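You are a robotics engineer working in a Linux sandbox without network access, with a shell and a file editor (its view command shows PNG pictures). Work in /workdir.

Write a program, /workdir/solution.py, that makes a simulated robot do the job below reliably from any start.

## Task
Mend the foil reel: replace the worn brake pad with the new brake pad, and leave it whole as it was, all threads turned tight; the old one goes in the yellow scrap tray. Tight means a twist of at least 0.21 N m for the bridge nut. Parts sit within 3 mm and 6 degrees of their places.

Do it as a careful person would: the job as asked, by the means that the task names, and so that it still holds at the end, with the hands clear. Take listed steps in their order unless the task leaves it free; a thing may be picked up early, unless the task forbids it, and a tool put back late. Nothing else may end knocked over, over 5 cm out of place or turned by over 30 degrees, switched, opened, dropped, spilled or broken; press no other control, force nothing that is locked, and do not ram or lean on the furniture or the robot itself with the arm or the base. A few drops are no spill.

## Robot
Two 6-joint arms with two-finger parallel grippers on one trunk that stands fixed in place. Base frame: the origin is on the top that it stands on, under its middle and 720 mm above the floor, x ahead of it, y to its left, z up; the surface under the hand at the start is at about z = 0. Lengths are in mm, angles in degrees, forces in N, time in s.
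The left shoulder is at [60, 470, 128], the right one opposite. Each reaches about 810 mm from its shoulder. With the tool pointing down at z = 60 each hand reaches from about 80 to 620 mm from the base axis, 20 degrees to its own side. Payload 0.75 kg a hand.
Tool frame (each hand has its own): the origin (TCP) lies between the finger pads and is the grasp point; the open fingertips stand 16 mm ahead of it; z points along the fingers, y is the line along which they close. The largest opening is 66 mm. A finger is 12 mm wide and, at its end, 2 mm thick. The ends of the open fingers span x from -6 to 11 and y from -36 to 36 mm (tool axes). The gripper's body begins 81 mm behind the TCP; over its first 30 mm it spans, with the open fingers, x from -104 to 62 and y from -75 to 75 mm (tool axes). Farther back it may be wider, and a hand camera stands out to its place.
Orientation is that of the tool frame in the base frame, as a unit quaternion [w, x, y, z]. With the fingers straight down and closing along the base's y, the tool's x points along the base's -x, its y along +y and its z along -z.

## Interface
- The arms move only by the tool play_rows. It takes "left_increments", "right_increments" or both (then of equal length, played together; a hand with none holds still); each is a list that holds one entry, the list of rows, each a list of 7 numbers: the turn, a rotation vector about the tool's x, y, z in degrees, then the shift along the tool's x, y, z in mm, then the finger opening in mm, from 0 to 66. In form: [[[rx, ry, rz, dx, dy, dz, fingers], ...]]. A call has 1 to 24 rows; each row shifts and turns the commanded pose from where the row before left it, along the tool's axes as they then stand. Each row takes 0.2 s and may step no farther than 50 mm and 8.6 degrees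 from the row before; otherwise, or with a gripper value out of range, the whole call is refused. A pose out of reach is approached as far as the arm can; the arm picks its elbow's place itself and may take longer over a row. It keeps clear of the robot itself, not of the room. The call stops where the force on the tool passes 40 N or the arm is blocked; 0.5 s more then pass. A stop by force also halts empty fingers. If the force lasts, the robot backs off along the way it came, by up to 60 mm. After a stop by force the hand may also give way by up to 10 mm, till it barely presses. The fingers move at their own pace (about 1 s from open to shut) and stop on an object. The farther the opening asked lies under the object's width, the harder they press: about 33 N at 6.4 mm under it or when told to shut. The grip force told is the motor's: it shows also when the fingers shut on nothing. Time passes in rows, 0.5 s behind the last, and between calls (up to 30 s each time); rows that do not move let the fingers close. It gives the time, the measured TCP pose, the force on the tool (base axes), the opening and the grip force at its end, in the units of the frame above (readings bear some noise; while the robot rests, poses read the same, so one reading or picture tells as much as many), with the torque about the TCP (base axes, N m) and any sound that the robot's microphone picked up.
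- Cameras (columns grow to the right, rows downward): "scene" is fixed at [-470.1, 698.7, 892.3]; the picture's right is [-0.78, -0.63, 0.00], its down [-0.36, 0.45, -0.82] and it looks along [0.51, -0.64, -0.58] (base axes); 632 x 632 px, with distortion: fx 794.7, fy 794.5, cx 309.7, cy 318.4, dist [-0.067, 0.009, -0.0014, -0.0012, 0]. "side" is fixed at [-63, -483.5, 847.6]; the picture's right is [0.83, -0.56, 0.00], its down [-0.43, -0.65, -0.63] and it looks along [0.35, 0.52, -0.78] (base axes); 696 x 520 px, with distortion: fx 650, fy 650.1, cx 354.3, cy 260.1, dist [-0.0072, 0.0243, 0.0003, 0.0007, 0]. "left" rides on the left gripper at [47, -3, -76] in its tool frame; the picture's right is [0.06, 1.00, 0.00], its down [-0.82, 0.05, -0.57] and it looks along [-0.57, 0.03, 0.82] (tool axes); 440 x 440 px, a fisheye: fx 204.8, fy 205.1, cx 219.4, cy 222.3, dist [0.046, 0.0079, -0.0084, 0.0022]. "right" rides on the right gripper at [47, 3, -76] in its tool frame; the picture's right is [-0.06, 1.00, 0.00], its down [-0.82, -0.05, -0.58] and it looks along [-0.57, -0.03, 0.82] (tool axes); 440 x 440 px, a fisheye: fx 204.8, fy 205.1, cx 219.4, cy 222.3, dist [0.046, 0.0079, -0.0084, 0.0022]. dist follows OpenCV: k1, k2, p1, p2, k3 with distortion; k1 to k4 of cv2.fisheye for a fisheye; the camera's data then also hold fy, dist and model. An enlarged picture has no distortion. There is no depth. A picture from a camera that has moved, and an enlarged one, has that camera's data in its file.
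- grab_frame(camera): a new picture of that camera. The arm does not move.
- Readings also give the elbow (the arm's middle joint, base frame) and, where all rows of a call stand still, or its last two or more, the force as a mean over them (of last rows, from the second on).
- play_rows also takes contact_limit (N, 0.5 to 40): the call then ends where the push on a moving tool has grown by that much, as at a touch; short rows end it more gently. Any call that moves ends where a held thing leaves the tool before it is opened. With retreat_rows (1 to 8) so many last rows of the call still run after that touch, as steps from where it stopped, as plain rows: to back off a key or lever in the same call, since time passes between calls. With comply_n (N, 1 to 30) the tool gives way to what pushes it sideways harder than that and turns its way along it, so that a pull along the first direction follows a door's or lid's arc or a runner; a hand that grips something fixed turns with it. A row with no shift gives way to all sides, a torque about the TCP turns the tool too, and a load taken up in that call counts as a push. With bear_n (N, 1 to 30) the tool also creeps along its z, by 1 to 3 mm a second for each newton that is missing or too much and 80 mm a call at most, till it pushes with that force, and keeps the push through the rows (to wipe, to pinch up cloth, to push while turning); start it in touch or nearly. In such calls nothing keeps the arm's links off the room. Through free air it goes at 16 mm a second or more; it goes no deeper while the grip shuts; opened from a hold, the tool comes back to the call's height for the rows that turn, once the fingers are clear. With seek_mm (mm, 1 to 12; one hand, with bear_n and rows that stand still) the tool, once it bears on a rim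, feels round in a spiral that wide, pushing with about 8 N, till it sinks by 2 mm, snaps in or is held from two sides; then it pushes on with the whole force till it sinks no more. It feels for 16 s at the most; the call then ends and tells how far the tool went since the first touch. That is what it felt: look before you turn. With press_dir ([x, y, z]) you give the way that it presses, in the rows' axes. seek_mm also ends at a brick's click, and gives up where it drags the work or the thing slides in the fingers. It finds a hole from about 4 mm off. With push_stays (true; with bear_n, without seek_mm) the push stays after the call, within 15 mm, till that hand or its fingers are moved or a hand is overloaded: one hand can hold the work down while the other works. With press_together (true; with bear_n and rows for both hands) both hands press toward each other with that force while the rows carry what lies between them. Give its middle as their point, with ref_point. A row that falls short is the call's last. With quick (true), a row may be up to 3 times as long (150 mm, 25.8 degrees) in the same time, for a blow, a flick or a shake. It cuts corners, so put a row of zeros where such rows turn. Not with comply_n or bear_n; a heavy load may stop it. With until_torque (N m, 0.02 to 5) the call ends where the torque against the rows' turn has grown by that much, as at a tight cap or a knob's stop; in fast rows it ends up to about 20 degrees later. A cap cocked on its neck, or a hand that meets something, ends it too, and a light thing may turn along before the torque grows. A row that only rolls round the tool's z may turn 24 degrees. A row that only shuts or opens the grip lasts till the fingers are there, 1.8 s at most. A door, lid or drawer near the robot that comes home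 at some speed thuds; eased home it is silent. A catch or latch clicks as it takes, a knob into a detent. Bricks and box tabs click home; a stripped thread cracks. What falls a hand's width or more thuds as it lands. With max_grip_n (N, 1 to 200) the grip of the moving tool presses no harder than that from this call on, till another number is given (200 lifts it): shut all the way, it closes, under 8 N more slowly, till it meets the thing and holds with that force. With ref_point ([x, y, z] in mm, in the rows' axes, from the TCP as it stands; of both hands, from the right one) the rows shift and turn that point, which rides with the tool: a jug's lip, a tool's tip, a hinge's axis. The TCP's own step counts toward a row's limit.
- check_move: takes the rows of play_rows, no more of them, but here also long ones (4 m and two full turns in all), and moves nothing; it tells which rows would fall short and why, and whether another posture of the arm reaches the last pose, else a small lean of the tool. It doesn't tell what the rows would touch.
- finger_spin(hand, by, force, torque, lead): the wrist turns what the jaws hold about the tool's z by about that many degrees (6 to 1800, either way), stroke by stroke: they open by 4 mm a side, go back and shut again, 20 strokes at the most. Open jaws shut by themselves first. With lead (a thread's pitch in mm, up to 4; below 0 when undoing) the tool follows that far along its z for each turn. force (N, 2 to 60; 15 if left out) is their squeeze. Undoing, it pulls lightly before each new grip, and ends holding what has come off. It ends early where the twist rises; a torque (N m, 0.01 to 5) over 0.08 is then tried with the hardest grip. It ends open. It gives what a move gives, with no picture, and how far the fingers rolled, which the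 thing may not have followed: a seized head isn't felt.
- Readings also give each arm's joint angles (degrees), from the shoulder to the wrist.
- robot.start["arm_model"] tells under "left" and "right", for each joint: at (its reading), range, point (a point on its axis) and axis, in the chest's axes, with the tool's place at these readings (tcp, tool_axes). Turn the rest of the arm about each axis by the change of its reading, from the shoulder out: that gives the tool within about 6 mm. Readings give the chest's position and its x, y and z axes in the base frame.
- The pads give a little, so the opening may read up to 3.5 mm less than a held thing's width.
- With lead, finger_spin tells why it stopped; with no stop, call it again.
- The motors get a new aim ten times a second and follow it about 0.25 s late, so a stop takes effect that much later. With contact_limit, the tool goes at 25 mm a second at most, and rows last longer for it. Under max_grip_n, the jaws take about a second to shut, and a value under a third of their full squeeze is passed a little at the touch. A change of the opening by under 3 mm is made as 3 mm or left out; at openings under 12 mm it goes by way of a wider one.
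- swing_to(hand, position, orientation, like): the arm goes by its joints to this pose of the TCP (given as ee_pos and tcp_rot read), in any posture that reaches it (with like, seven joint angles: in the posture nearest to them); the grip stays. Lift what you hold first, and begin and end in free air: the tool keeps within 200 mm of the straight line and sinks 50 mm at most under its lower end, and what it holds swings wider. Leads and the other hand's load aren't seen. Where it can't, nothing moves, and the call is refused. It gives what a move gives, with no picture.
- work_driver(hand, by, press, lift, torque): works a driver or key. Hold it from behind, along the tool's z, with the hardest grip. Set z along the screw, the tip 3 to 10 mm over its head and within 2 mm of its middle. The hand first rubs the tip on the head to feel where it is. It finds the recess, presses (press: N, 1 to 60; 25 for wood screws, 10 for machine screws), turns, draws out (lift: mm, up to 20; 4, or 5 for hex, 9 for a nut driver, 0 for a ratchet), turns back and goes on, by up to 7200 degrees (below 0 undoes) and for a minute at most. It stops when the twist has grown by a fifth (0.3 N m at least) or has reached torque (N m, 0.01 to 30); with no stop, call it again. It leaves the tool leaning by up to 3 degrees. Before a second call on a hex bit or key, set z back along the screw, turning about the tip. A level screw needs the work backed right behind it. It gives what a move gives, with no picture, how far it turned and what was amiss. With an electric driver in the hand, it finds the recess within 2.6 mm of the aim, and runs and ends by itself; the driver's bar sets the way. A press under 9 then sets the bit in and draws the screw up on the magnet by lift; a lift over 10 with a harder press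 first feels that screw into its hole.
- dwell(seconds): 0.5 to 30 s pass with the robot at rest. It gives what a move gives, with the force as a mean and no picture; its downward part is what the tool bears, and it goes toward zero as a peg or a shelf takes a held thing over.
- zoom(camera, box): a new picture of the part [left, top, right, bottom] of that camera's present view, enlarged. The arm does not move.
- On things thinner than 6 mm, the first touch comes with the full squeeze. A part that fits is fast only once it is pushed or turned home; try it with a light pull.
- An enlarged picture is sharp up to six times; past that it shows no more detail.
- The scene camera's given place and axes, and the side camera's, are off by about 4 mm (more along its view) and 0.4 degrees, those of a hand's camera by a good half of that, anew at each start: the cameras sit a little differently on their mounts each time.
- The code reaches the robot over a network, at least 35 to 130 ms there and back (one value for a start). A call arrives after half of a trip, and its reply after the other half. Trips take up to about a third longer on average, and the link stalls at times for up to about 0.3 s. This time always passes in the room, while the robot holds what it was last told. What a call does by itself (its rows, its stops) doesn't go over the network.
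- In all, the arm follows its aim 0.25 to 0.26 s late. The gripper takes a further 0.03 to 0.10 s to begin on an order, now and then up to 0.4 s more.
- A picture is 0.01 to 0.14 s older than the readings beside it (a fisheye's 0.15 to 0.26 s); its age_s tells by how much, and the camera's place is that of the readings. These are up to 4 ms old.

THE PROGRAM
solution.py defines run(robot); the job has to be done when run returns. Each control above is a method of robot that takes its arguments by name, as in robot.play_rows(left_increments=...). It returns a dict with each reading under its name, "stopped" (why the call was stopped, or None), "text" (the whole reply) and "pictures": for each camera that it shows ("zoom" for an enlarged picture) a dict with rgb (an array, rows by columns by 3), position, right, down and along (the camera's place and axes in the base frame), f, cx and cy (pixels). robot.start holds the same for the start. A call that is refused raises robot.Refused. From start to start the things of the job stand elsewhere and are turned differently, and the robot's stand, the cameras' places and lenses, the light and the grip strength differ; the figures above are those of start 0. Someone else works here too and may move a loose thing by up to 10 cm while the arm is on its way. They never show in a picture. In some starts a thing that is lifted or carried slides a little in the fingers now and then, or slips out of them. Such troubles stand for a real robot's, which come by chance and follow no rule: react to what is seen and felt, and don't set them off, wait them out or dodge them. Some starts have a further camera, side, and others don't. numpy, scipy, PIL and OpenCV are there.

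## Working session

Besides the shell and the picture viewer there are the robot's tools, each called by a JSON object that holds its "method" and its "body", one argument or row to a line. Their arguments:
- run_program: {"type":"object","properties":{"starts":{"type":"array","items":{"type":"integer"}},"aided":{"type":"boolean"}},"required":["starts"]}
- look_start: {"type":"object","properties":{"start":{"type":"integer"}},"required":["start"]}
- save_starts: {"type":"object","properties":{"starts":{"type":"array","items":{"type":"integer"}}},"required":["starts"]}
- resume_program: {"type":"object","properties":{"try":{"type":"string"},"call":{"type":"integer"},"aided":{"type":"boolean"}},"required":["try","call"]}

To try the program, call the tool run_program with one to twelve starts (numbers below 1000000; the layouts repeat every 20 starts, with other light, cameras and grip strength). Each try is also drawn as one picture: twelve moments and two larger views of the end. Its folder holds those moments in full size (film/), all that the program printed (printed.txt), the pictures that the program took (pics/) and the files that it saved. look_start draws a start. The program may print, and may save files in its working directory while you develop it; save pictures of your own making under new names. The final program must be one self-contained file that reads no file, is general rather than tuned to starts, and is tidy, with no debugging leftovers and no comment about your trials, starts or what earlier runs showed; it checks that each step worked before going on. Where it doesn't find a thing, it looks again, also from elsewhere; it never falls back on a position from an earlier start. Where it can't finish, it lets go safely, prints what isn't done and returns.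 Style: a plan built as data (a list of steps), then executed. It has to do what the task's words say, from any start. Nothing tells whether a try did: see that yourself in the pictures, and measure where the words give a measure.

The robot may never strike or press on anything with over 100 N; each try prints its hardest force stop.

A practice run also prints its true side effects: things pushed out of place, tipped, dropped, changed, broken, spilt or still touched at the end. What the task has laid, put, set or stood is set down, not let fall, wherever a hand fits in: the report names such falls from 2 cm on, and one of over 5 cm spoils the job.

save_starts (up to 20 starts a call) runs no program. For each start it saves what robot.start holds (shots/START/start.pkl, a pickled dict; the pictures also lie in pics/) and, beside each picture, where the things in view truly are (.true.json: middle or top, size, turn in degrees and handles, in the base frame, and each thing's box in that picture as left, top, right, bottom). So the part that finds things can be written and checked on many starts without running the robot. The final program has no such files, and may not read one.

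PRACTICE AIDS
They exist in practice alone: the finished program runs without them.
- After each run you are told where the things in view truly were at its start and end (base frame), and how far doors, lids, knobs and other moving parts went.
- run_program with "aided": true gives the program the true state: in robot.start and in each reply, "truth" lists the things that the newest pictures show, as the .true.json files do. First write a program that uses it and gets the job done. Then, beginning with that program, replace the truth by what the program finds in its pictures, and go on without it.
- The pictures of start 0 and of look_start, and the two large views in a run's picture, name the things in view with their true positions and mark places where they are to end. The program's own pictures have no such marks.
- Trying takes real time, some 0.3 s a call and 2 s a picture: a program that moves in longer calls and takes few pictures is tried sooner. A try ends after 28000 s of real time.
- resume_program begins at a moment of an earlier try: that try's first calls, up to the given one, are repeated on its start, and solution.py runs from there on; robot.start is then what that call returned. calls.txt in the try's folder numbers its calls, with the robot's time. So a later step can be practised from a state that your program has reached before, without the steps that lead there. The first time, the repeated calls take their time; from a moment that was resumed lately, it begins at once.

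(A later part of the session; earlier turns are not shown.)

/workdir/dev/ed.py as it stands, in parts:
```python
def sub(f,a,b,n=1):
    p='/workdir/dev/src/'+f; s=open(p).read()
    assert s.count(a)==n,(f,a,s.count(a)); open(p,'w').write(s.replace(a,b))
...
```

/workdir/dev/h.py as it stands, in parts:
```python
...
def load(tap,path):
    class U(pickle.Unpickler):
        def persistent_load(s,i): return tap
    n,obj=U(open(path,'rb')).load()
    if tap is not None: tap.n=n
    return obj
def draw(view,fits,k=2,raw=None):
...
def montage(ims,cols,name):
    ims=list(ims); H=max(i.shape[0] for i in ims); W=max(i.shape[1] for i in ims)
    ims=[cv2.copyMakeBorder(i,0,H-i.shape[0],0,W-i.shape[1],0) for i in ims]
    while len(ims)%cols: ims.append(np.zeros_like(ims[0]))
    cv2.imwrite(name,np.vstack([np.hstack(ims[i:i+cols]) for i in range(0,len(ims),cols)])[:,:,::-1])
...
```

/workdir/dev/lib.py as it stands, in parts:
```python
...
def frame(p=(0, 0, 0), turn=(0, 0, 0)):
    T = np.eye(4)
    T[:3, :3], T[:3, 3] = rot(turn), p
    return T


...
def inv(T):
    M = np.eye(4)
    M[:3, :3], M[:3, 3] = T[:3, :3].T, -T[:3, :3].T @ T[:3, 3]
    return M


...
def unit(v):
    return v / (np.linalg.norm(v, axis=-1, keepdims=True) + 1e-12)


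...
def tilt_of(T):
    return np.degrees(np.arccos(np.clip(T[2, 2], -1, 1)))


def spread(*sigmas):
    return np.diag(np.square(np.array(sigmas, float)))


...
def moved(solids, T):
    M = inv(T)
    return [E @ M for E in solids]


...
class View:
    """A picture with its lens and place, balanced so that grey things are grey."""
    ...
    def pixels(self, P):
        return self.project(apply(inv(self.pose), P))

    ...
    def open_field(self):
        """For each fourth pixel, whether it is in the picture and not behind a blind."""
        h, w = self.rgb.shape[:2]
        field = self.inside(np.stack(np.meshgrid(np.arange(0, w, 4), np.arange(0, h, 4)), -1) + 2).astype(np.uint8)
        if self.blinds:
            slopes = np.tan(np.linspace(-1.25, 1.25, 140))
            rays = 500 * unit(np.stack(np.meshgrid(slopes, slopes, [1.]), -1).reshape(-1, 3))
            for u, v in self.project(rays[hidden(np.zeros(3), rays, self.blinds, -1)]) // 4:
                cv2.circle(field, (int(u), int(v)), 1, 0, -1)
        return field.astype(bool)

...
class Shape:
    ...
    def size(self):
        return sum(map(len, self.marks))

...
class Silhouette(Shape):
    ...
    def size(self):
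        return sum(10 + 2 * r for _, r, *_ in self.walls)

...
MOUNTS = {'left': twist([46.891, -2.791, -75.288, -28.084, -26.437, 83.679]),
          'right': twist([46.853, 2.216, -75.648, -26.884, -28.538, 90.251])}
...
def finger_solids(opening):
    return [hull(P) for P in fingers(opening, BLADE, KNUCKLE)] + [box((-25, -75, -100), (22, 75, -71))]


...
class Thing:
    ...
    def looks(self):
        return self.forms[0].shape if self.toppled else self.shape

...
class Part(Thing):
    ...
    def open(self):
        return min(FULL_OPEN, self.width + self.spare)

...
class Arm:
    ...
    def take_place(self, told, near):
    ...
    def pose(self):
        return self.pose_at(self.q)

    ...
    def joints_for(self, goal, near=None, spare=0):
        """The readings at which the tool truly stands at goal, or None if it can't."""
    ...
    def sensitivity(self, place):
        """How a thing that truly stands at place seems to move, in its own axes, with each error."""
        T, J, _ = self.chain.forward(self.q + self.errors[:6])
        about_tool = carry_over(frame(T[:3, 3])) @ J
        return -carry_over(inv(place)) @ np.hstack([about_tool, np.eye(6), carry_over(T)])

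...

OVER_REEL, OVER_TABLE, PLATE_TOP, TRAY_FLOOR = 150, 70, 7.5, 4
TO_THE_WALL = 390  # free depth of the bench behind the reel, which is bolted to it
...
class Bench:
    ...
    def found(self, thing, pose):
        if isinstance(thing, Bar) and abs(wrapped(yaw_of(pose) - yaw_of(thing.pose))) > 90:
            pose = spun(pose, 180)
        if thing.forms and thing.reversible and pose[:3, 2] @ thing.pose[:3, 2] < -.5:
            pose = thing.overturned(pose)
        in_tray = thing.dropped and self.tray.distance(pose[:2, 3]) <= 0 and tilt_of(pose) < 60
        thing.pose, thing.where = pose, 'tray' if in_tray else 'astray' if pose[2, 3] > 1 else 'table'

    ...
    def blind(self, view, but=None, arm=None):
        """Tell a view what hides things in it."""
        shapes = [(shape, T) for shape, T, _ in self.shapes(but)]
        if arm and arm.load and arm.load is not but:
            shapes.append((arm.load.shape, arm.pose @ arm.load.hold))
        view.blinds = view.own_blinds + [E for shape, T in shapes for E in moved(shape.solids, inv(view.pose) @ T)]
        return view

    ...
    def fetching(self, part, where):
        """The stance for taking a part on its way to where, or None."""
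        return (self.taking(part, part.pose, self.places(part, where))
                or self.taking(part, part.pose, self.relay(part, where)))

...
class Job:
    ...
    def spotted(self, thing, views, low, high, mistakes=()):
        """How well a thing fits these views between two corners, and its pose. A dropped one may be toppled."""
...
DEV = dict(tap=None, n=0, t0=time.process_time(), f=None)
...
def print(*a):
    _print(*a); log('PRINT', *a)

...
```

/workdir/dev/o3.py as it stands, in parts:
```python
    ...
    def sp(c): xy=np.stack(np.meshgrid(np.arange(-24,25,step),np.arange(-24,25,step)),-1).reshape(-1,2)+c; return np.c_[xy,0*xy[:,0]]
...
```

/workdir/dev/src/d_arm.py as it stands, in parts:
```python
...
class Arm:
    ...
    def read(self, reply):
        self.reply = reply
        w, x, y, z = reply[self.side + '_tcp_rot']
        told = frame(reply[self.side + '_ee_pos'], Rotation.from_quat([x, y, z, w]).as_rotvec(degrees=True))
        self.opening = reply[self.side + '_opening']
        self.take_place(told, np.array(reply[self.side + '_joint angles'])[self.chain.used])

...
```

View /workdir/pics/m.png

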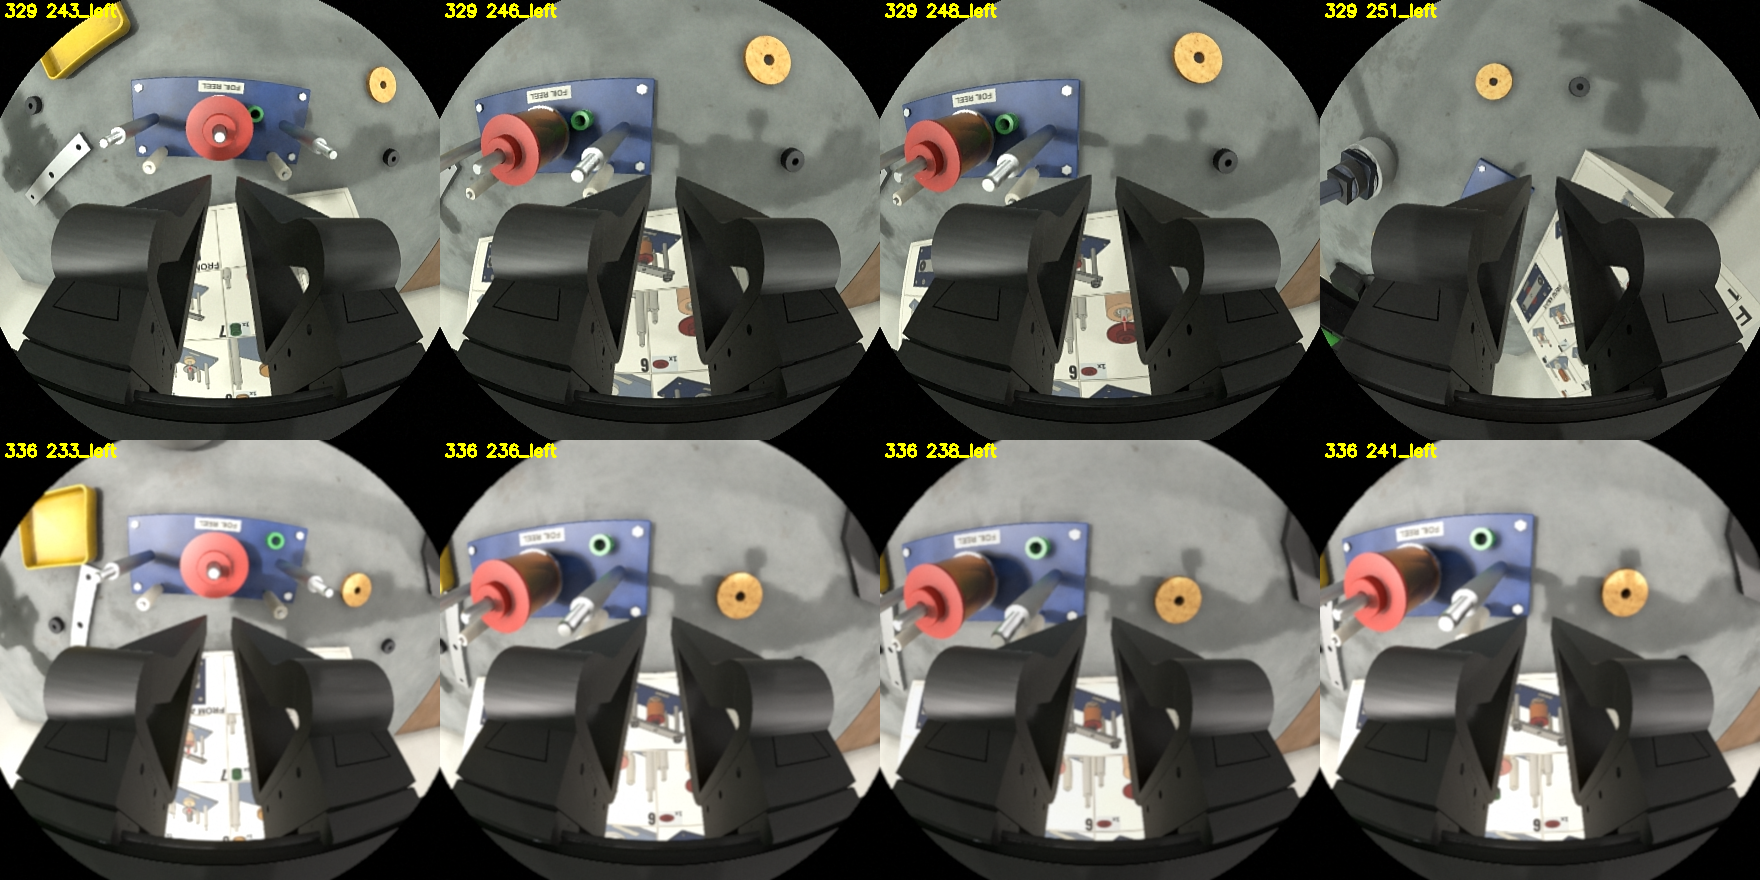

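```bash
cd /workdir/dev; python - <<'E'
from ed import *
sub('b_see.py','''        """For each fourth pixel, whether it is in the picture and not behind a blind."""''','''        """For each fourth pixel, whether it is in the picture and shows no blind that stands higher than the plate."""''')
sub('b_see.py','''            rays = 500 * unit(np.stack(np.meshgrid(slopes, slopes, [1.]), -1).reshape(-1, 3))
''','''            rays = unit(np.stack(np.meshgrid(slopes, slopes, [1.]), -1).reshape(-1, 3))
            rays *= np.minimum(500, (self.pose[2, 3] - 14) / np.maximum(-rays @ self.pose[2, :3], .01))[:, None]
''')
sub('e_plan.py','OVER_REEL, OVER_TABLE, PLATE_TOP, TRAY_FLOOR = 150, 70, 7.5, 4','OVER_REEL, OVER_TABLE, PLATE_TOP, TRAY_FLOOR = 150, 70, 10, 4')
E
python build.py lib; cat > off.py <<'E'
from o3 import *
import lib,os
class U(pickle.Unpickler):
    def persistent_load(s,i): return None
    def find_class(s,m,n):
        return getattr(lib,n) if hasattr(lib,n) and m not in ('builtins',) and not m.startswith(('numpy','scipy','collections','functools')) else super().find_class(m,n)
def jobat(run,ck):
    return U(open(f'/workdir/runs/{run}/ck_{ck:02d}.pkl','rb')).load()[1][1]
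def handview(job,run,n,opening):
    arm=job.arms['right' in n]; view=View(pic(run,n))
    told=view.pose@inv(MOUNTS[arm.side]); q=arm.joints_for(told,None,-3)
    arm.take_place(told,q if q is not None else arm.q)
    view.pose=arm.pose@arm.mount
    view.blinds=view.own_blinds=moved(finger_solids(opening),inv(arm.mount))
    A=arm.sensitivity(view.pose); view.doubt=A@arm.doubt@A.T
    return view
E
cat > o12.py <<'E'
from off import *
DEV['echo']=1
for run,ck,ns,xy in (('045_start329',4,'243_left 246_left 248_left',(217,47)),('045_start336',4,'233_left 236_left 238_left',(151,105))):
    job=jobat(run,ck); sp=job.bench.parts['spring']; sp.where=None; sp.dropped=True; sp.pose=frame((*xy,0))
    for n in ns.split():
        v=handview(job,run,n,12); xy=np.array(xy)
        q,p=job.spotted(sp,[v],xy-50,xy+50)
    job.bench.found(sp,p); print(sp.where)
    t=time.time(); s=job.bench.fetching(sp,'table'); print('stance',s and (s.arm.side,s.cost,180-tilt_of(s.tool)),time.time()-t)
E
python o12.py
```

```text
search spring 1 0.71 [216.7 47.4 10.0 0.0 0.0 -0.0] 
search spring 1 0.59 [216.6 47.3 10.0 0.0 0.0 0.0] 
  toppled 0.55 [216.5 48.2] [-2.2 9.7 0.0]
search spring 1 0.61 [216.9 47.9 10.0 0.0 0.0 0.0] 
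  toppled 0.48 [216.3 48.6] [-4.4 9.0 0.0]
astray
PRINT astray
stance ('left', np.float64(31.56054919336982), np.float64(52.0)) 0.6830682754516602
PRINT stance ('left', np.float64(31.56054919336982), np.float64(52.0)) 0.68
search spring 1 0.47 [152.0 105.3 10.0 0.0 0.0 0.0] 
  toppled 0.50 [151.3 104.8] [7.4 6.8 0.0]
search spring 1 0.38 [152.2 105.0 10.0 0.0 0.0 -0.1] 
  toppled 0.35 [151.9 105.9] [-1.9 9.8 0.0]
search spring 1 0.40 [152.2 104.7 10.0 0.0 0.0 0.0] 
  toppled 0.40 [151.9 105.0] [-1.8 9.8 0.0]
astray
PRINT astray
stance None 3.889362096786499
PRINT stance None 3.89
```

```bash
cd /workdir; grep -n "PRINT" runs/045_start333/log.txt | cut -c1-260; grep -n "PRINT" runs/045_start336/log.txt | cut -c1-200; grep -n "PRINT" runs/045_start326/log.txt | cut -c1-200; grep -B1 -A16 "blocked" runs/045_start333/tap.txt | grep -E "==|right_(ee|joint|elbow|force)" | cut -c1-250
```

```text
65:#141 PRINT TEST slip ('right nut', 'off') 3 [173.0 -52.0 182.0] T[([280.0, 233.0, 7.0], 26.0, 0), ([168.0, -74.0, 14.0], -2.0, 90)]
66:#141 PRINT take_off right nut: test slip
156:#246 PRINT the right nut is nowhere to be seen; it has to wait
178:#277 PRINT TEST slip ('bridge bar', 'off') 3 [168.0 101.0 225.0] T[([89.0, 86.0, 5.0], -106.0, 0)]
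179:#277 PRINT bring bridge bar table: test slip
229:#380 PRINT TEST slip ('hub', 'off') 4 [259.0 -24.0 156.0] T[([317.0, -20.0, 38.0], -93.0, 39)]
230:#380 PRINT bring hub table: test slip
271:#428 PRINT bring hub table: the right arm was stopped in row 15 (right hand): the arm was blocked (upper arm on something outside)
314:#475 PRINT bring hub table: the right arm was stopped in row 14 (right hand): the arm was blocked (upper arm on something outside)
399:#571 PRINT bring hub table: the hub is nowhere to be seen
488:#674 PRINT bring hub table: the right arm was stopped in row 15 (right hand): the arm was blocked (upper arm on something outside)
489:#674 PRINT Not done: bring hub table; bring worn pad tray; bring left nut table; bring right nut table; bring spring table; bring new pad reel; bring hub reel; bring foil roll reel; bring flange reel; bring spring reel; bring bridge bar reel; bring left nu
90:#167 PRINT TEST slip ('bridge bar', 'off') 0.50 [302.0 -126.0 152.0] T[([277.0, -154.0, 5.0], -24.0, 180)]
91:#167 PRINT bring bridge bar table: test slip
102:#195 PRINT TEST slip ('spring', 'off') 4 [152.0 103.0 249.0] T[([153.0, 116.0, 18.0], -110.0, 0)]
103:#195 PRINT take_off spring: test slip
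166:#270 PRINT the spring is nowhere to be seen; it has to wait
227:#377 PRINT bring spring table: the left arm has no free way
236:#386 PRINT bring spring table: the left arm has no free way
245:#395 PRINT bring spring table: the left arm has no free way
254:#404 PRINT bring spring table: the left arm has no free way
263:#413 PRINT bring spring table: the left arm has no free way
272:#422 PRINT bring spring table: the left arm has no free way
281:#431 PRINT bring spring table: the left arm has no free way
290:#440 PRINT bring spring table: the left arm has no free way
291:#440 PRINT Not done: bring spring table; bring new pad reel; bring hub reel; bring foil roll reel; bring flange reel; bring spring reel; bring bridge bar reel; bring left nut reel; tighten left nu
40:#82 PRINT TEST slip ('left nut', 'off') 2 [220.0 98.0 185.0] T[([126.0, 371.0, 14.0], -72.0, 90), ([230.0, -80.0, 129.0], -90.0, 0)]
41:#82 PRINT take_off left nut: test slip
119:#171 PRINT the left nut is nowhere to be seen; it has to wait
142:#219 PRINT TEST slip ('right nut', 'off') 0 [229.0 -84.0 153.0] T[([127.0, 372.0, 14.0], -72.0, 90), ([230.0, -80.0, 136.0], 59.0, 0)]
143:#219 PRINT take_off right nut: test slip
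150:#239 PRINT take_off right nut: the right arm was stopped in row 6 (right hand): the held thing left the tool
221:#370 PRINT TEST slip ('foil roll', 'off') 2 [222.0 -23.0 195.0] T[([128.0, -136.0, 25.0], -75.0, 0)]
222:#370 PRINT bring foil roll table: test slip
299:#473 PRINT bring left nut table: the right arm fell short
396:#574 PRINT bring left nut table: the left nut is nowhere to be seen
491:#677 PRINT bring left nut table: the left nut is nowhere to be seen
492:#677 PRINT Not done: bring left nut table; bring right nut table; bring spring table; bring new pad reel; bring hub reel; bring foil roll reel; bring flange reel; bring spring reel; bring bridge b
== 428 play_rows {'right_increments': 16} stopped=stopped in row 15 (right hand): the arm was blocked (upper arm on something outside); the commanded pose is now the measured one
right_ee_pos: [147.8, -346.9, 176.2]
right_force: [-0.9, -1.2, -4.1]
right_joint angles: [52.4, -39.6, 0.0, 133.7, 1.6, 86.7, 55.8]
== 429 grab_frame {'camera': 'scene'} stopped=None
== 430 grab_frame {'camera': 'side'} stopped=None
== 431 grab_frame {'camera': 'left'} stopped=None
== 432 grab_frame {'camera': 'right'} stopped=None
== 433 play_rows {'right_increments': 15} stopped=None
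== 475 play_rows {'right_increments': 15} stopped=stopped in row 14 (right hand): the arm was blocked (upper arm on something outside); the commanded pose is now the measured one
right_ee_pos: [148.7, -346.0, 169.3]
right_force: [0.4, -2.2, -2.1]
right_joint angles: [53.2, -39.3, 0.0, 134.9, 1.0, 85.1, 56.7]
== 476 grab_frame {'camera': 'scene'} stopped=None
== 477 grab_frame {'camera': 'side'} stopped=None
== 478 grab_frame {'camera': 'left'} stopped=None
== 479 grab_frame {'camera': 'right'} stopped=None
== 480 play_rows {'right_increments': 14} stopped=None
== 674 play_rows {'right_increments': 15} stopped=stopped in row 15 (right hand): the arm was blocked (upper arm on something outside); the commanded pose is now the measured one
right_ee_pos: [148.4, -352.4, 165.3]
right_force: [-1.8, -0.6, -3.4]
right_joint angles: [50.7, -40.2, 0.0, 136.1, 1.7, 85.0, 53.9]
== 675 play_rows {'right_increments': 6} stopped=None
right_ee_pos: [236.7, -388.6, 211.0]
right_force: [-3.2, -0.9, -3.3]
```

```bash
cd /workdir; grep -A22 "blocked" runs/045_start333/tap.txt | grep -E "right_elbow" | cut -c1-250; python - <<'E'
import re,glob,numpy as np
for side in ('left','right'):
    rows=[]
    for f in glob.glob('/workdir/runs/04*/tap.txt'):
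        for m in re.finditer(side+r'_elbow: \[(.*?)\]',open(f).read()):
            rows.append((*map(float,m.group(1).split(',')),int(f.split('start')[1][:3])))
    r=np.array(rows); o=np.argsort(-abs(r[:,1]))
    seen=set()
    for x in r[o]:
        if x[3] not in seen: seen.add(x[3]); print(side,x)
        if len(seen)>7: break
    print('min x',r[np.argsort(r[:,0])[:3]])
E
sed -n 215,237p runs/045_start336/log.txt | cut -c1-200; sed -n 285,300p runs/045_start326/log.txt | cut -c1-200; grep -B1 -A22 "^== 473" runs/045_start326/tap.txt | cut -c1-300
```

```text
right_elbow: [-29.0, -585.0, 396.9]
right_elbow: [-26.0, -585.0, 397.9]
right_elbow: [-34.0, -585.0, 396.1]
right_elbow: [-34.0, -511.0, 416.0]
left [-30.  589.1 395.1 326. ]
left [ 41.1 535.1 425.9 215. ]
left [286.  526.  325.9 313. ]
left [-45. 519. 411. 208.]
left [-42.  518.9 412.  333. ]
left [-47.1 517.2 411.  201. ]
left [ 32. 517. 429. 336.]
left [-42.9 516.8 411.9 209. ]
min x [[-80.9 503.9 396.9 317. ]
 [-74.1 562.9 387.  326. ]
 [-64.  545.1 396.9 326. ]]
right [   1.  -631.9  381.   326. ]
right [ -34.  -585.   396.1  333. ]
right [  32.  -573.1  414.9  317. ]
right [  34.  -554.1  420.9  210. ]
right [  39.  -548.9  422.9  330. ]
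right [  31.  -539.   424.1  308. ]
right [  30.1 -536.9  425.1  208. ]
right [  40.8 -534.1  426.9  219. ]
min x [[ -90.6 -533.1  386.   333. ]
 [ -89.2 -529.   388.9  333. ]
 [ -86.  -533.9  389.   215. ]]
#363 sink 4.00 3 [0.7 -0.2 -0.4 0.4 -0.1 -0.2] [0.9, 0.1, 8.5]
#367 sight worn pad [-0.3 1.5 -0.2 -0.2 0.1 -0.0] [131.6 -173.8 3.8 -0.2 0.1 -5.6] T[([134.0, -164.0, 9.0], -94.0, 0)] sup 0.76 n 86
#367 ===== 9 ('bring', 'left nut', 'table') t 819.70 926.20 cpu 497.37
#367 ===== 10 ('bring', 'right nut', 'table') t 819.70 926.20 cpu 497.38
#367 ===== 11 ('bring', 'spring', 'table') t 819.70 926.20 cpu 497.38
#375 learn left [-0.2 0.3 -0.3 0.1 0.0 -0.0] sup 0.70 n 554
#375 tip spring [-0.0 0.0 -0.0 -0.0 -0.0 0.0] T[([153.0, 116.0, 18.0], -110.0, 0)] sup 0.01 n 55
#375 way 1 1 [2, 1] [42.9, 19.4]
#377 search spring 1 0.02 [121.0 97.4 0.0 0.0 0.0 -0.0] T[([153.0, 116.0, 18.0], -110.0, 0)]
#377   toppled 0.15 [187.3 155.9] [10.0 -0.5 0.0]
#377 search spring 4 0.47 [150.4 105.6 7.5 0.0 0.0 0.0] T[([153.0, 116.0, 18.0], -110.0, 0)]
#377   toppled 0.61 [157.7 100.4] [-7.8 6.2 0.0]
#377 PRINT bring spring table: the left arm has no free way
#381 way 1 1 [1, 1] [20.9, 48.2]
#384 learn left [-0.1 0.3 -0.2 0.0 -0.0 0.0] sup 0.71 n 557
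#384 tip spring [-0.0 0.0 0.0 -0.0 -0.0 0.0] T[([153.0, 116.0, 18.0], -110.0, 0)] sup 0.00 n 55
#384 way 1 1 [2, 1] [44.1, 19.3]
#386 search spring 1 0.03 [199.5 156.2 0.0 0.0 0.0 -0.0] T[([153.0, 116.0, 18.0], -110.0, 0)]
#386   toppled 0.08 [180.8 146.4] [-3.2 9.5 0.0]
#386 search spring 4 0.44 [146.8 108.5 7.5 0.0 0.0 -0.0] T[([153.0, 116.0, 18.0], -110.0, 0)]
#386   toppled 0.59 [157.7 100.4] [-7.9 6.2 0.0]
#386 PRINT bring spring table: the left arm has no free way
#390 way 1 1 [1, 1] [18.6, 48.2]
#458 search left nut 1 0.30 [99.7 -183.7 4.0 0.0 0.0 -0.0] T[([127.0, 372.0, 14.0], -72.0, 90), ([279.0, -193.0, 7.0], 150.0, 0)]
#458   toppled 0.35 [106.7 -165.9] [9.9 -1.3 0.0]
#462 search left nut 4 0.34 [181.6 -5.8 0.0 0.0 0.0 0.1] T[([127.0, 372.0, 14.0], -72.0, 90), ([279.0, -193.0, 7.0], 150.0, 0)]
#462   toppled 0.21 [174.3 -11.6] [-7.6 6.5 0.0]
#462 way 1 1 [2, 1] [94.6, 20.4]
#464 search left nut 1 0.32 [181.4 8.0 7.5 0.0 0.0 0.0] T[([127.0, 372.0, 14.0], -72.0, 90), ([279.0, -193.0, 7.0], 150.0, 0)]
#464   toppled 0.28 [177.3 8.1] [-8.7 4.9 0.0]
#464 search left nut 4 0.32 [66.9 -264.4 4.0 0.0 0.0 0.0] T[([127.0, 372.0, 14.0], -72.0, 90), ([279.0, -193.0, 7.0], 150.0, 0)]
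#464   toppled 0.33 [181.6 -216.6] [-9.4 3.5 0.0]
#466 search left nut 1 0.25 [72.7 -265.8 4.0 0.0 0.0 0.0] T[([127.0, 372.0, 14.0], -72.0, 90), ([279.0, -193.0, 7.0], 150.0, 0)]
#466   toppled 0.34 [66.6 -263.6] [-9.6 2.8 0.0]
#471 search left nut 5 0.32 [192.9 -10.1 7.5 0.0 0.0 -0.0] T[([127.0, 372.0, 14.0], -72.0, 90), ([279.0, -193.0, 7.0], 150.0, 0)]
#471   toppled 0.27 [171.4 10.1] [2.1 9.8 0.0]
#472 way 1 1 [26, 1] [68.9, 14.4]
#473 PRINT bring left nut table: the right arm fell short
#481 learn left [-0.1 -0.1 -0.0 -0.1 0.1 -0.0] sup 0.72 n 564
chest axes: [[1.0, 0.0, 0.0], [0.0, 1.0, 0.0], [0.0, 0.0, 1.0]]
== 473 play_rows {'right_increments': 24} stopped=None
time_s: 1166.5
left_ee_pos: [240.8, 391.2, 222.0]
left_tcp_rot: [0.003, 0.257, 0.966, -0.001]
left_force: [2.7, -1.6, 1.0]
left_ft_torque: [-0.07, -0.06, 0.09]
left_opening: 43.6
left_gripper_force: 0.1
left_joint angles: [23.5, -31.1, 0.0, 119.9, 0.1, 90.8, -6.3]
left_elbow: [-35.0, 511.1, 416.1]
right_ee_pos: [128.9, -367.0, 449.6]
right_tcp_rot: [0.263, -0.471, 0.833, 0.123]
right_force: [0.7, 0.6, -4.8]
right_ft_torque: [0.07, -0.05, 0.11]
right_opening: 58.7
right_gripper_force: 0.0
right_joint angles: [70.1, -45.6, 0.0, 83.9, -9.0, 108.7, 5.7]
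right_elbow: [1.0, -631.9, 381.0]
right hand out of reach, approached as far as the arm can: row 11 (row 11: the arm can't take that pose from this posture; short by 26.0 mm and 4.0 degrees)
right joints allow a turn about the tool's z of: [170.0, -10.0]
chest position: [-0.0, -0.0, 127.9]
chest axes: [[1.0, 0.0, 0.0], [0.0, 1.0, 0.0], [0.0, 0.0, 1.0]]
== 474 grab_frame {'camera': 'scene'} stopped=None
```

```bash
cd /workdir/dev; cat o6.py | head -50; cat o8.py | head -40; ls ../runs/045_start333/pics/*.png | xargs -n1 basename | sed 's/.png//' | tr '\n' ' ' | cut -c1-900; sed -n 66,90p ../runs/045_start333/log.txt | cut -c1-150
```

```text
from o5 import *
def inner(view,shape,T,d=2.):
    E=shape.edges(apply(inv(T),view.pose[:3,3]))
    c=view.sample(view.pixels(apply(T,E[:,:3]+d*E[:,6:9]))[None])[0]
    return (c@TONES['blue'])/(c.mean(1)+20), c.mean(1)/np.median(view.rgb[100:300,100:340].mean(2))
def say(v,F,T):
    bl,lum=inner(v,F.shape,T); return f'b{np.mean(bl>.15):.2f}/{np.mean(bl>.25):.2f} l{np.percentile(lum,50):.1f}/{np.percentile(lum,85):.1f}'
if sys.argv[1]=='false':
  files=sorted(glob.glob('/workdir/runs/044_*/fits/00[0-3]*_learn.pkl'))
  for f in files[int(sys.argv[2])::int(sys.argv[3])]:
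    a,v,pose=loadfit(f); s=int(f.split('start')[1][:3])%20
    job=tp.setup(s); b=job.bench; b.reel.pose=frame((*LAY[s],0))
    for p in b.parts.values():
        if p.where=='reel': p.pose=b.seat(p)
    v.pose=b.reel.pose@inv(pose)@v.pose; v.doubt=PLACED_CAMERA; p=b.parts['left nut']; p.dropped=True; c=np.array(LAY[s],float); b.blind(v,None); sp=b.spots(p,c-(70,120),c+(70,120))
    for F in (p,p.forms[0]):
        q,T=search([v],F,sp)
        if q>.48: sys.stdout.write(f'{f[18:]} {q:.2f}@{(p.middle(T)-c).round().astype(int)} {say(v,F,T)}\n'); sys.stdout.flush(); im=np.clip(v.rgb,0,255).astype(np.uint8).copy(); uv=v.pixels(apply(T,F.shape.edges(apply(inv(T),v.pose[:3,3]))[:,:3])); u0=uv.mean(0).astype(int); im=cv2.resize(cv2.copyMakeBorder(im,50,50,50,50,0)[u0[1]:u0[1]+100,u0[0]:u0[0]+100],None,fx=3,fy=3,interpolation=cv2.INTER_CUBIC); [cv2.circle(im,tuple(int(x) for x in (u-u0+50.5)*3),1,(0,255,0),-1) for u in uv]; cv2.putText(im,f'{q:.2f}',(4,20),0,.7,(255,255,0),2); cv2.imwrite(f'/tmp/fp_{q:.3f}.png',im[:,:,::-1])
else:
  parts=all_parts()
  for f in sorted(glob.glob('/workdir/runs/04[14]_*/fits/*_sight.pkl'))[::3]:
    a,v,pose=loadfit(f)
    if 'nut' in a[1]:
        p=parts[a[1]]; p.pose=pose; F=p.forms[0] if p.toppled else p
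        sys.stdout.write(f'{say(v,F,pose)}; ')
# new pad in the fixed views of the saved starts: old and new merit
from tp import *
import os
for s in sorted(int(x) for x in os.listdir('/workdir/shots') if x.isdigit())[int(sys.argv[1])::2]:
    job=setup(s); b=job.bench; p=b.parts['new pad']; T0=p.pose; p.where=None
    views=[View(job.robot.start['pictures'][n]) for n in job.cameras]
    for v in views:
        fit=Fit(v,b.reel.shape,b.reel.pose,v.doubt_at(b.reel.pose),WIDE); v.pose=b.reel.pose@inv(fit.pose)@v.pose; v.doubt=PLACED_CAMERA
    out=[]
    for loose in (False,True):
        sp=b.spots(p,(0,-460),(600,460)); p.loose=loose
        q,T=search([b.blind(v,p) for v in views],p,sp); p.loose=True; out.append(f'{q:.2f} {np.linalg.norm(T[:2,3]-T0[:2,3]):.0f}')
    sys.stdout.write(f'{s} {len(views)} {out}\n'); sys.stdout.flush()
000_left 000_right 000_scene 000_side 002_left 005_right 006_scene 007_side 010_left 012_left 015_left 019_right 021_right 024_right 026_scene 027_side 030_right 034_left 039_left 093_left 096_left 105_left 110_right 165_right 169_scene 170_side 172_scene 173_side 174_left 175_right 178_right 179_right 181_right 184_right 186_right 189_right 192_left 193_scene 194_side 197_right 200_right 202_right 203_scene 204_side 206_right 209_right 212_left 213_scene 214_side 216_left 220_right 222_right 223_scene 224_side 226_right 229_right 232_left 233_scene 234_side 238_right 239_scene 240_side 242_right 246_left 249_left 250_scene 251_side 257_right 258_scene 259_side 262_right 265_right 268_left 269_scene 270_side 273_right 277_left 280_right 281_scene 282_side 284_right 287_right 291_left 293_left 302_left 304_left 306_left 308_left 310_left 312_left 313_left 317_scene 318_side 320_scene 321_
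#141 PRINT take_off right nut: test slip
#146 way 1 2 [3, 3] [46.3, 33.7]
#150 learn right [-0.5 0.5 1.0 -0.0 0.1 0.0] sup 0.67 n 316
#150 tip right nut [-1.1 0.2 -3.1 -0.5 -2.0 -0.0] T[([280.0, 233.0, 7.0], 26.0, 0), ([168.0, -74.0, 14.0], -2.0, 90)] sup 0.38 n 68
#150 way 1 1 [2, 1] [31.9, 7.8]
#152 search right nut 1 0.32 [169.6 -67.3 0.0 0.0 0.0 0.0] T[([280.0, 233.0, 7.0], 26.0, 0), ([168.0, -74.0, 14.0], -2.0, 90)]
#152   toppled 0.41 [122.8 -93.5] [-1.1 9.9 0.0]
#152 search right nut 4 0.43 [168.6 -69.6 0.0 0.0 0.0 0.0] T[([280.0, 233.0, 7.0], 26.0, 0), ([168.0, -74.0, 14.0], -2.0, 90)]
#152   toppled 0.58 [169.8 -69.8] [-0.6 10.0 0.0]
#154 search right nut 1 0.40 [170.4 -66.3 0.0 0.0 0.0 -0.0] T[([280.0, 233.0, 7.0], 26.0, 0), ([168.0, -74.0, 14.0], -2.0, 90)]
#154   toppled 0.34 [144.2 -92.1] [-0.4 10.0 0.0]
#156 search right nut 1 0.36 [170.7 -66.6 0.0 0.0 0.0 0.0] T[([280.0, 233.0, 7.0], 26.0, 0), ([168.0, -74.0, 14.0], -2.0, 90)]
#156   toppled 0.36 [188.0 -60.5] [-0.0 10.0 0.0]
#156 search right nut 4 0.39 [248.0 -383.7 0.0 0.0 0.0 -0.1] T[([280.0, 233.0, 7.0], 26.0, 0), ([168.0, -74.0, 14.0], -2.0, 90)]
#156   toppled 0.47 [70.8 -100.1] [-9.6 2.7 0.0]
#158 search right nut 1 0.24 [73.0 -107.8 4.0 0.0 0.0 0.0] T[([280.0, 233.0, 7.0], 26.0, 0), ([168.0, -74.0, 14.0], -2.0, 90)]
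#158   toppled 0.30 [65.8 -115.8] [9.6 2.8 0.0]
#163 search right nut 3 0.34 [148.0 -120.6 4.0 0.0 0.0 0.1] T[([280.0, 233.0, 7.0], 26.0, 0), ([168.0, -74.0, 14.0], -2.0, 90)]
#163   toppled 0.33 [109.7 -95.0] [-3.7 9.3 0.0]
#166 search right nut 1 0.28 [133.6 -106.3 4.0 0.0 0.0 -0.0] T[([280.0, 233.0, 7.0], 26.0, 0), ([168.0, -74.0, 14.0], -2.0, 90)]
#166   toppled 0.20 [151.2 -98.0] [-5.4 8.4 0.0]
#166 search right nut 3 0.41 [85.7 -220.7 4.0 0.0 0.0 -0.0] T[([280.0, 233.0, 7.0], 26.0, 0), ([168.0, -74.0, 14.0], -2.0, 90)]
#166   toppled 0.40 [74.4 -206.0] [9.7 2.4 0.0]
#168 search right nut 1 0.23 [82.6 -200.6 4.0 0.0 0.0 -0.1] T[([280.0, 233.0, 7.0], 26.0, 0), ([168.0, -74.0, 14.0], -2.0, 90)]
#168   toppled 0.37 [78.6 -200.5] [9.9 1.5 0.0]
```

```bash
cd /workdir/dev; cat > o12.py <<'E'
from off import *
DEV['echo']=1; ims=[]
for run,ck,name,ns,xy,op in (('045_start333',2,'right nut','178_right 181_right 184_right 186_right',(170,-70),19),('045_start336',4,'spring','233_left 236_left 238_left',(151,105),12),('045_start329',4,'spring','243_left',(217,47),12)):
    job=jobat(run,ck); sp=job.bench.parts[name]; sp.where=None; sp.dropped=True; sp.pose=frame((*xy,0))
    for n in ns.split():
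        v=handview(job,run,n,op); xy=np.array(xy)
        q,p=job.spotted(sp,[v],xy-25,xy+25)
        sp.pose=p
        g=Fit(v,sp.looks(),p,spread(1,1,.3,.1,.1,1),FINE); log('   support',g.support,g.likeness,g.count,sp.looks().size())
        im=H.draw(v,[g],5); u=(v.pixels(p[None,:3,3])[0]*5).astype(int); ims.append(im[max(0,u[1]-200):u[1]+200,max(0,u[0]-200):u[0]+200])
H.montage(ims,4,'/workdir/pics/m.png')
E
python o12.py
```

```text
search right nut 1 0.42 [167.9 -69.5 0.0 0.0 0.0 -0.0] 
  toppled 0.42 [172.5 -64.6] [9.7 2.3 0.0]
   support 0.51 0.36 69 90
search right nut 1 0.33 [169.7 -67.4 0.0 0.0 0.0 -0.0] 
  toppled 0.40 [142.3 -91.3] [-1.5 9.9 0.0]
   support 0.56 0.41 63 37.00
search right nut 1 0.35 [170.4 -66.1 0.0 0.0 0.0 -0.0] 
  toppled 0.35 [144.5 -92.2] [-0.4 10.0 0.0]
   support 0.44 0.40 70 90
search right nut 1 0.38 [171.1 -66.8 0.0 0.0 0.0 -0.0] 
  toppled 0.31 [170.2 -59.9] [0.7 10.0 0.0]
   support 0.39 0.37 63 90
search spring 1 0.47 [152.0 105.2 10.0 0.0 0.0 0.0] 
  toppled 0.50 [151.4 104.8] [7.4 6.8 0.0]
   support 0.60 0.47 65 77
search spring 1 0.39 [152.2 104.9 10.0 0.0 0.0 -0.0] 
  toppled 0.37 [151.6 105.6] [-4.4 9.0 0.0]
   support 0.46 0.39 64 77
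search spring 1 0.40 [152.2 104.7 10.0 0.0 0.0 -0.1] 
  toppled 0.33 [152.4 105.4] [4.9 8.7 0.0]
   support 0.48 0.40 64 77
search spring 1 0.71 [216.7 47.5 10.0 0.0 0.0 -0.0] 
   support 0.76 0.70 39 77
```

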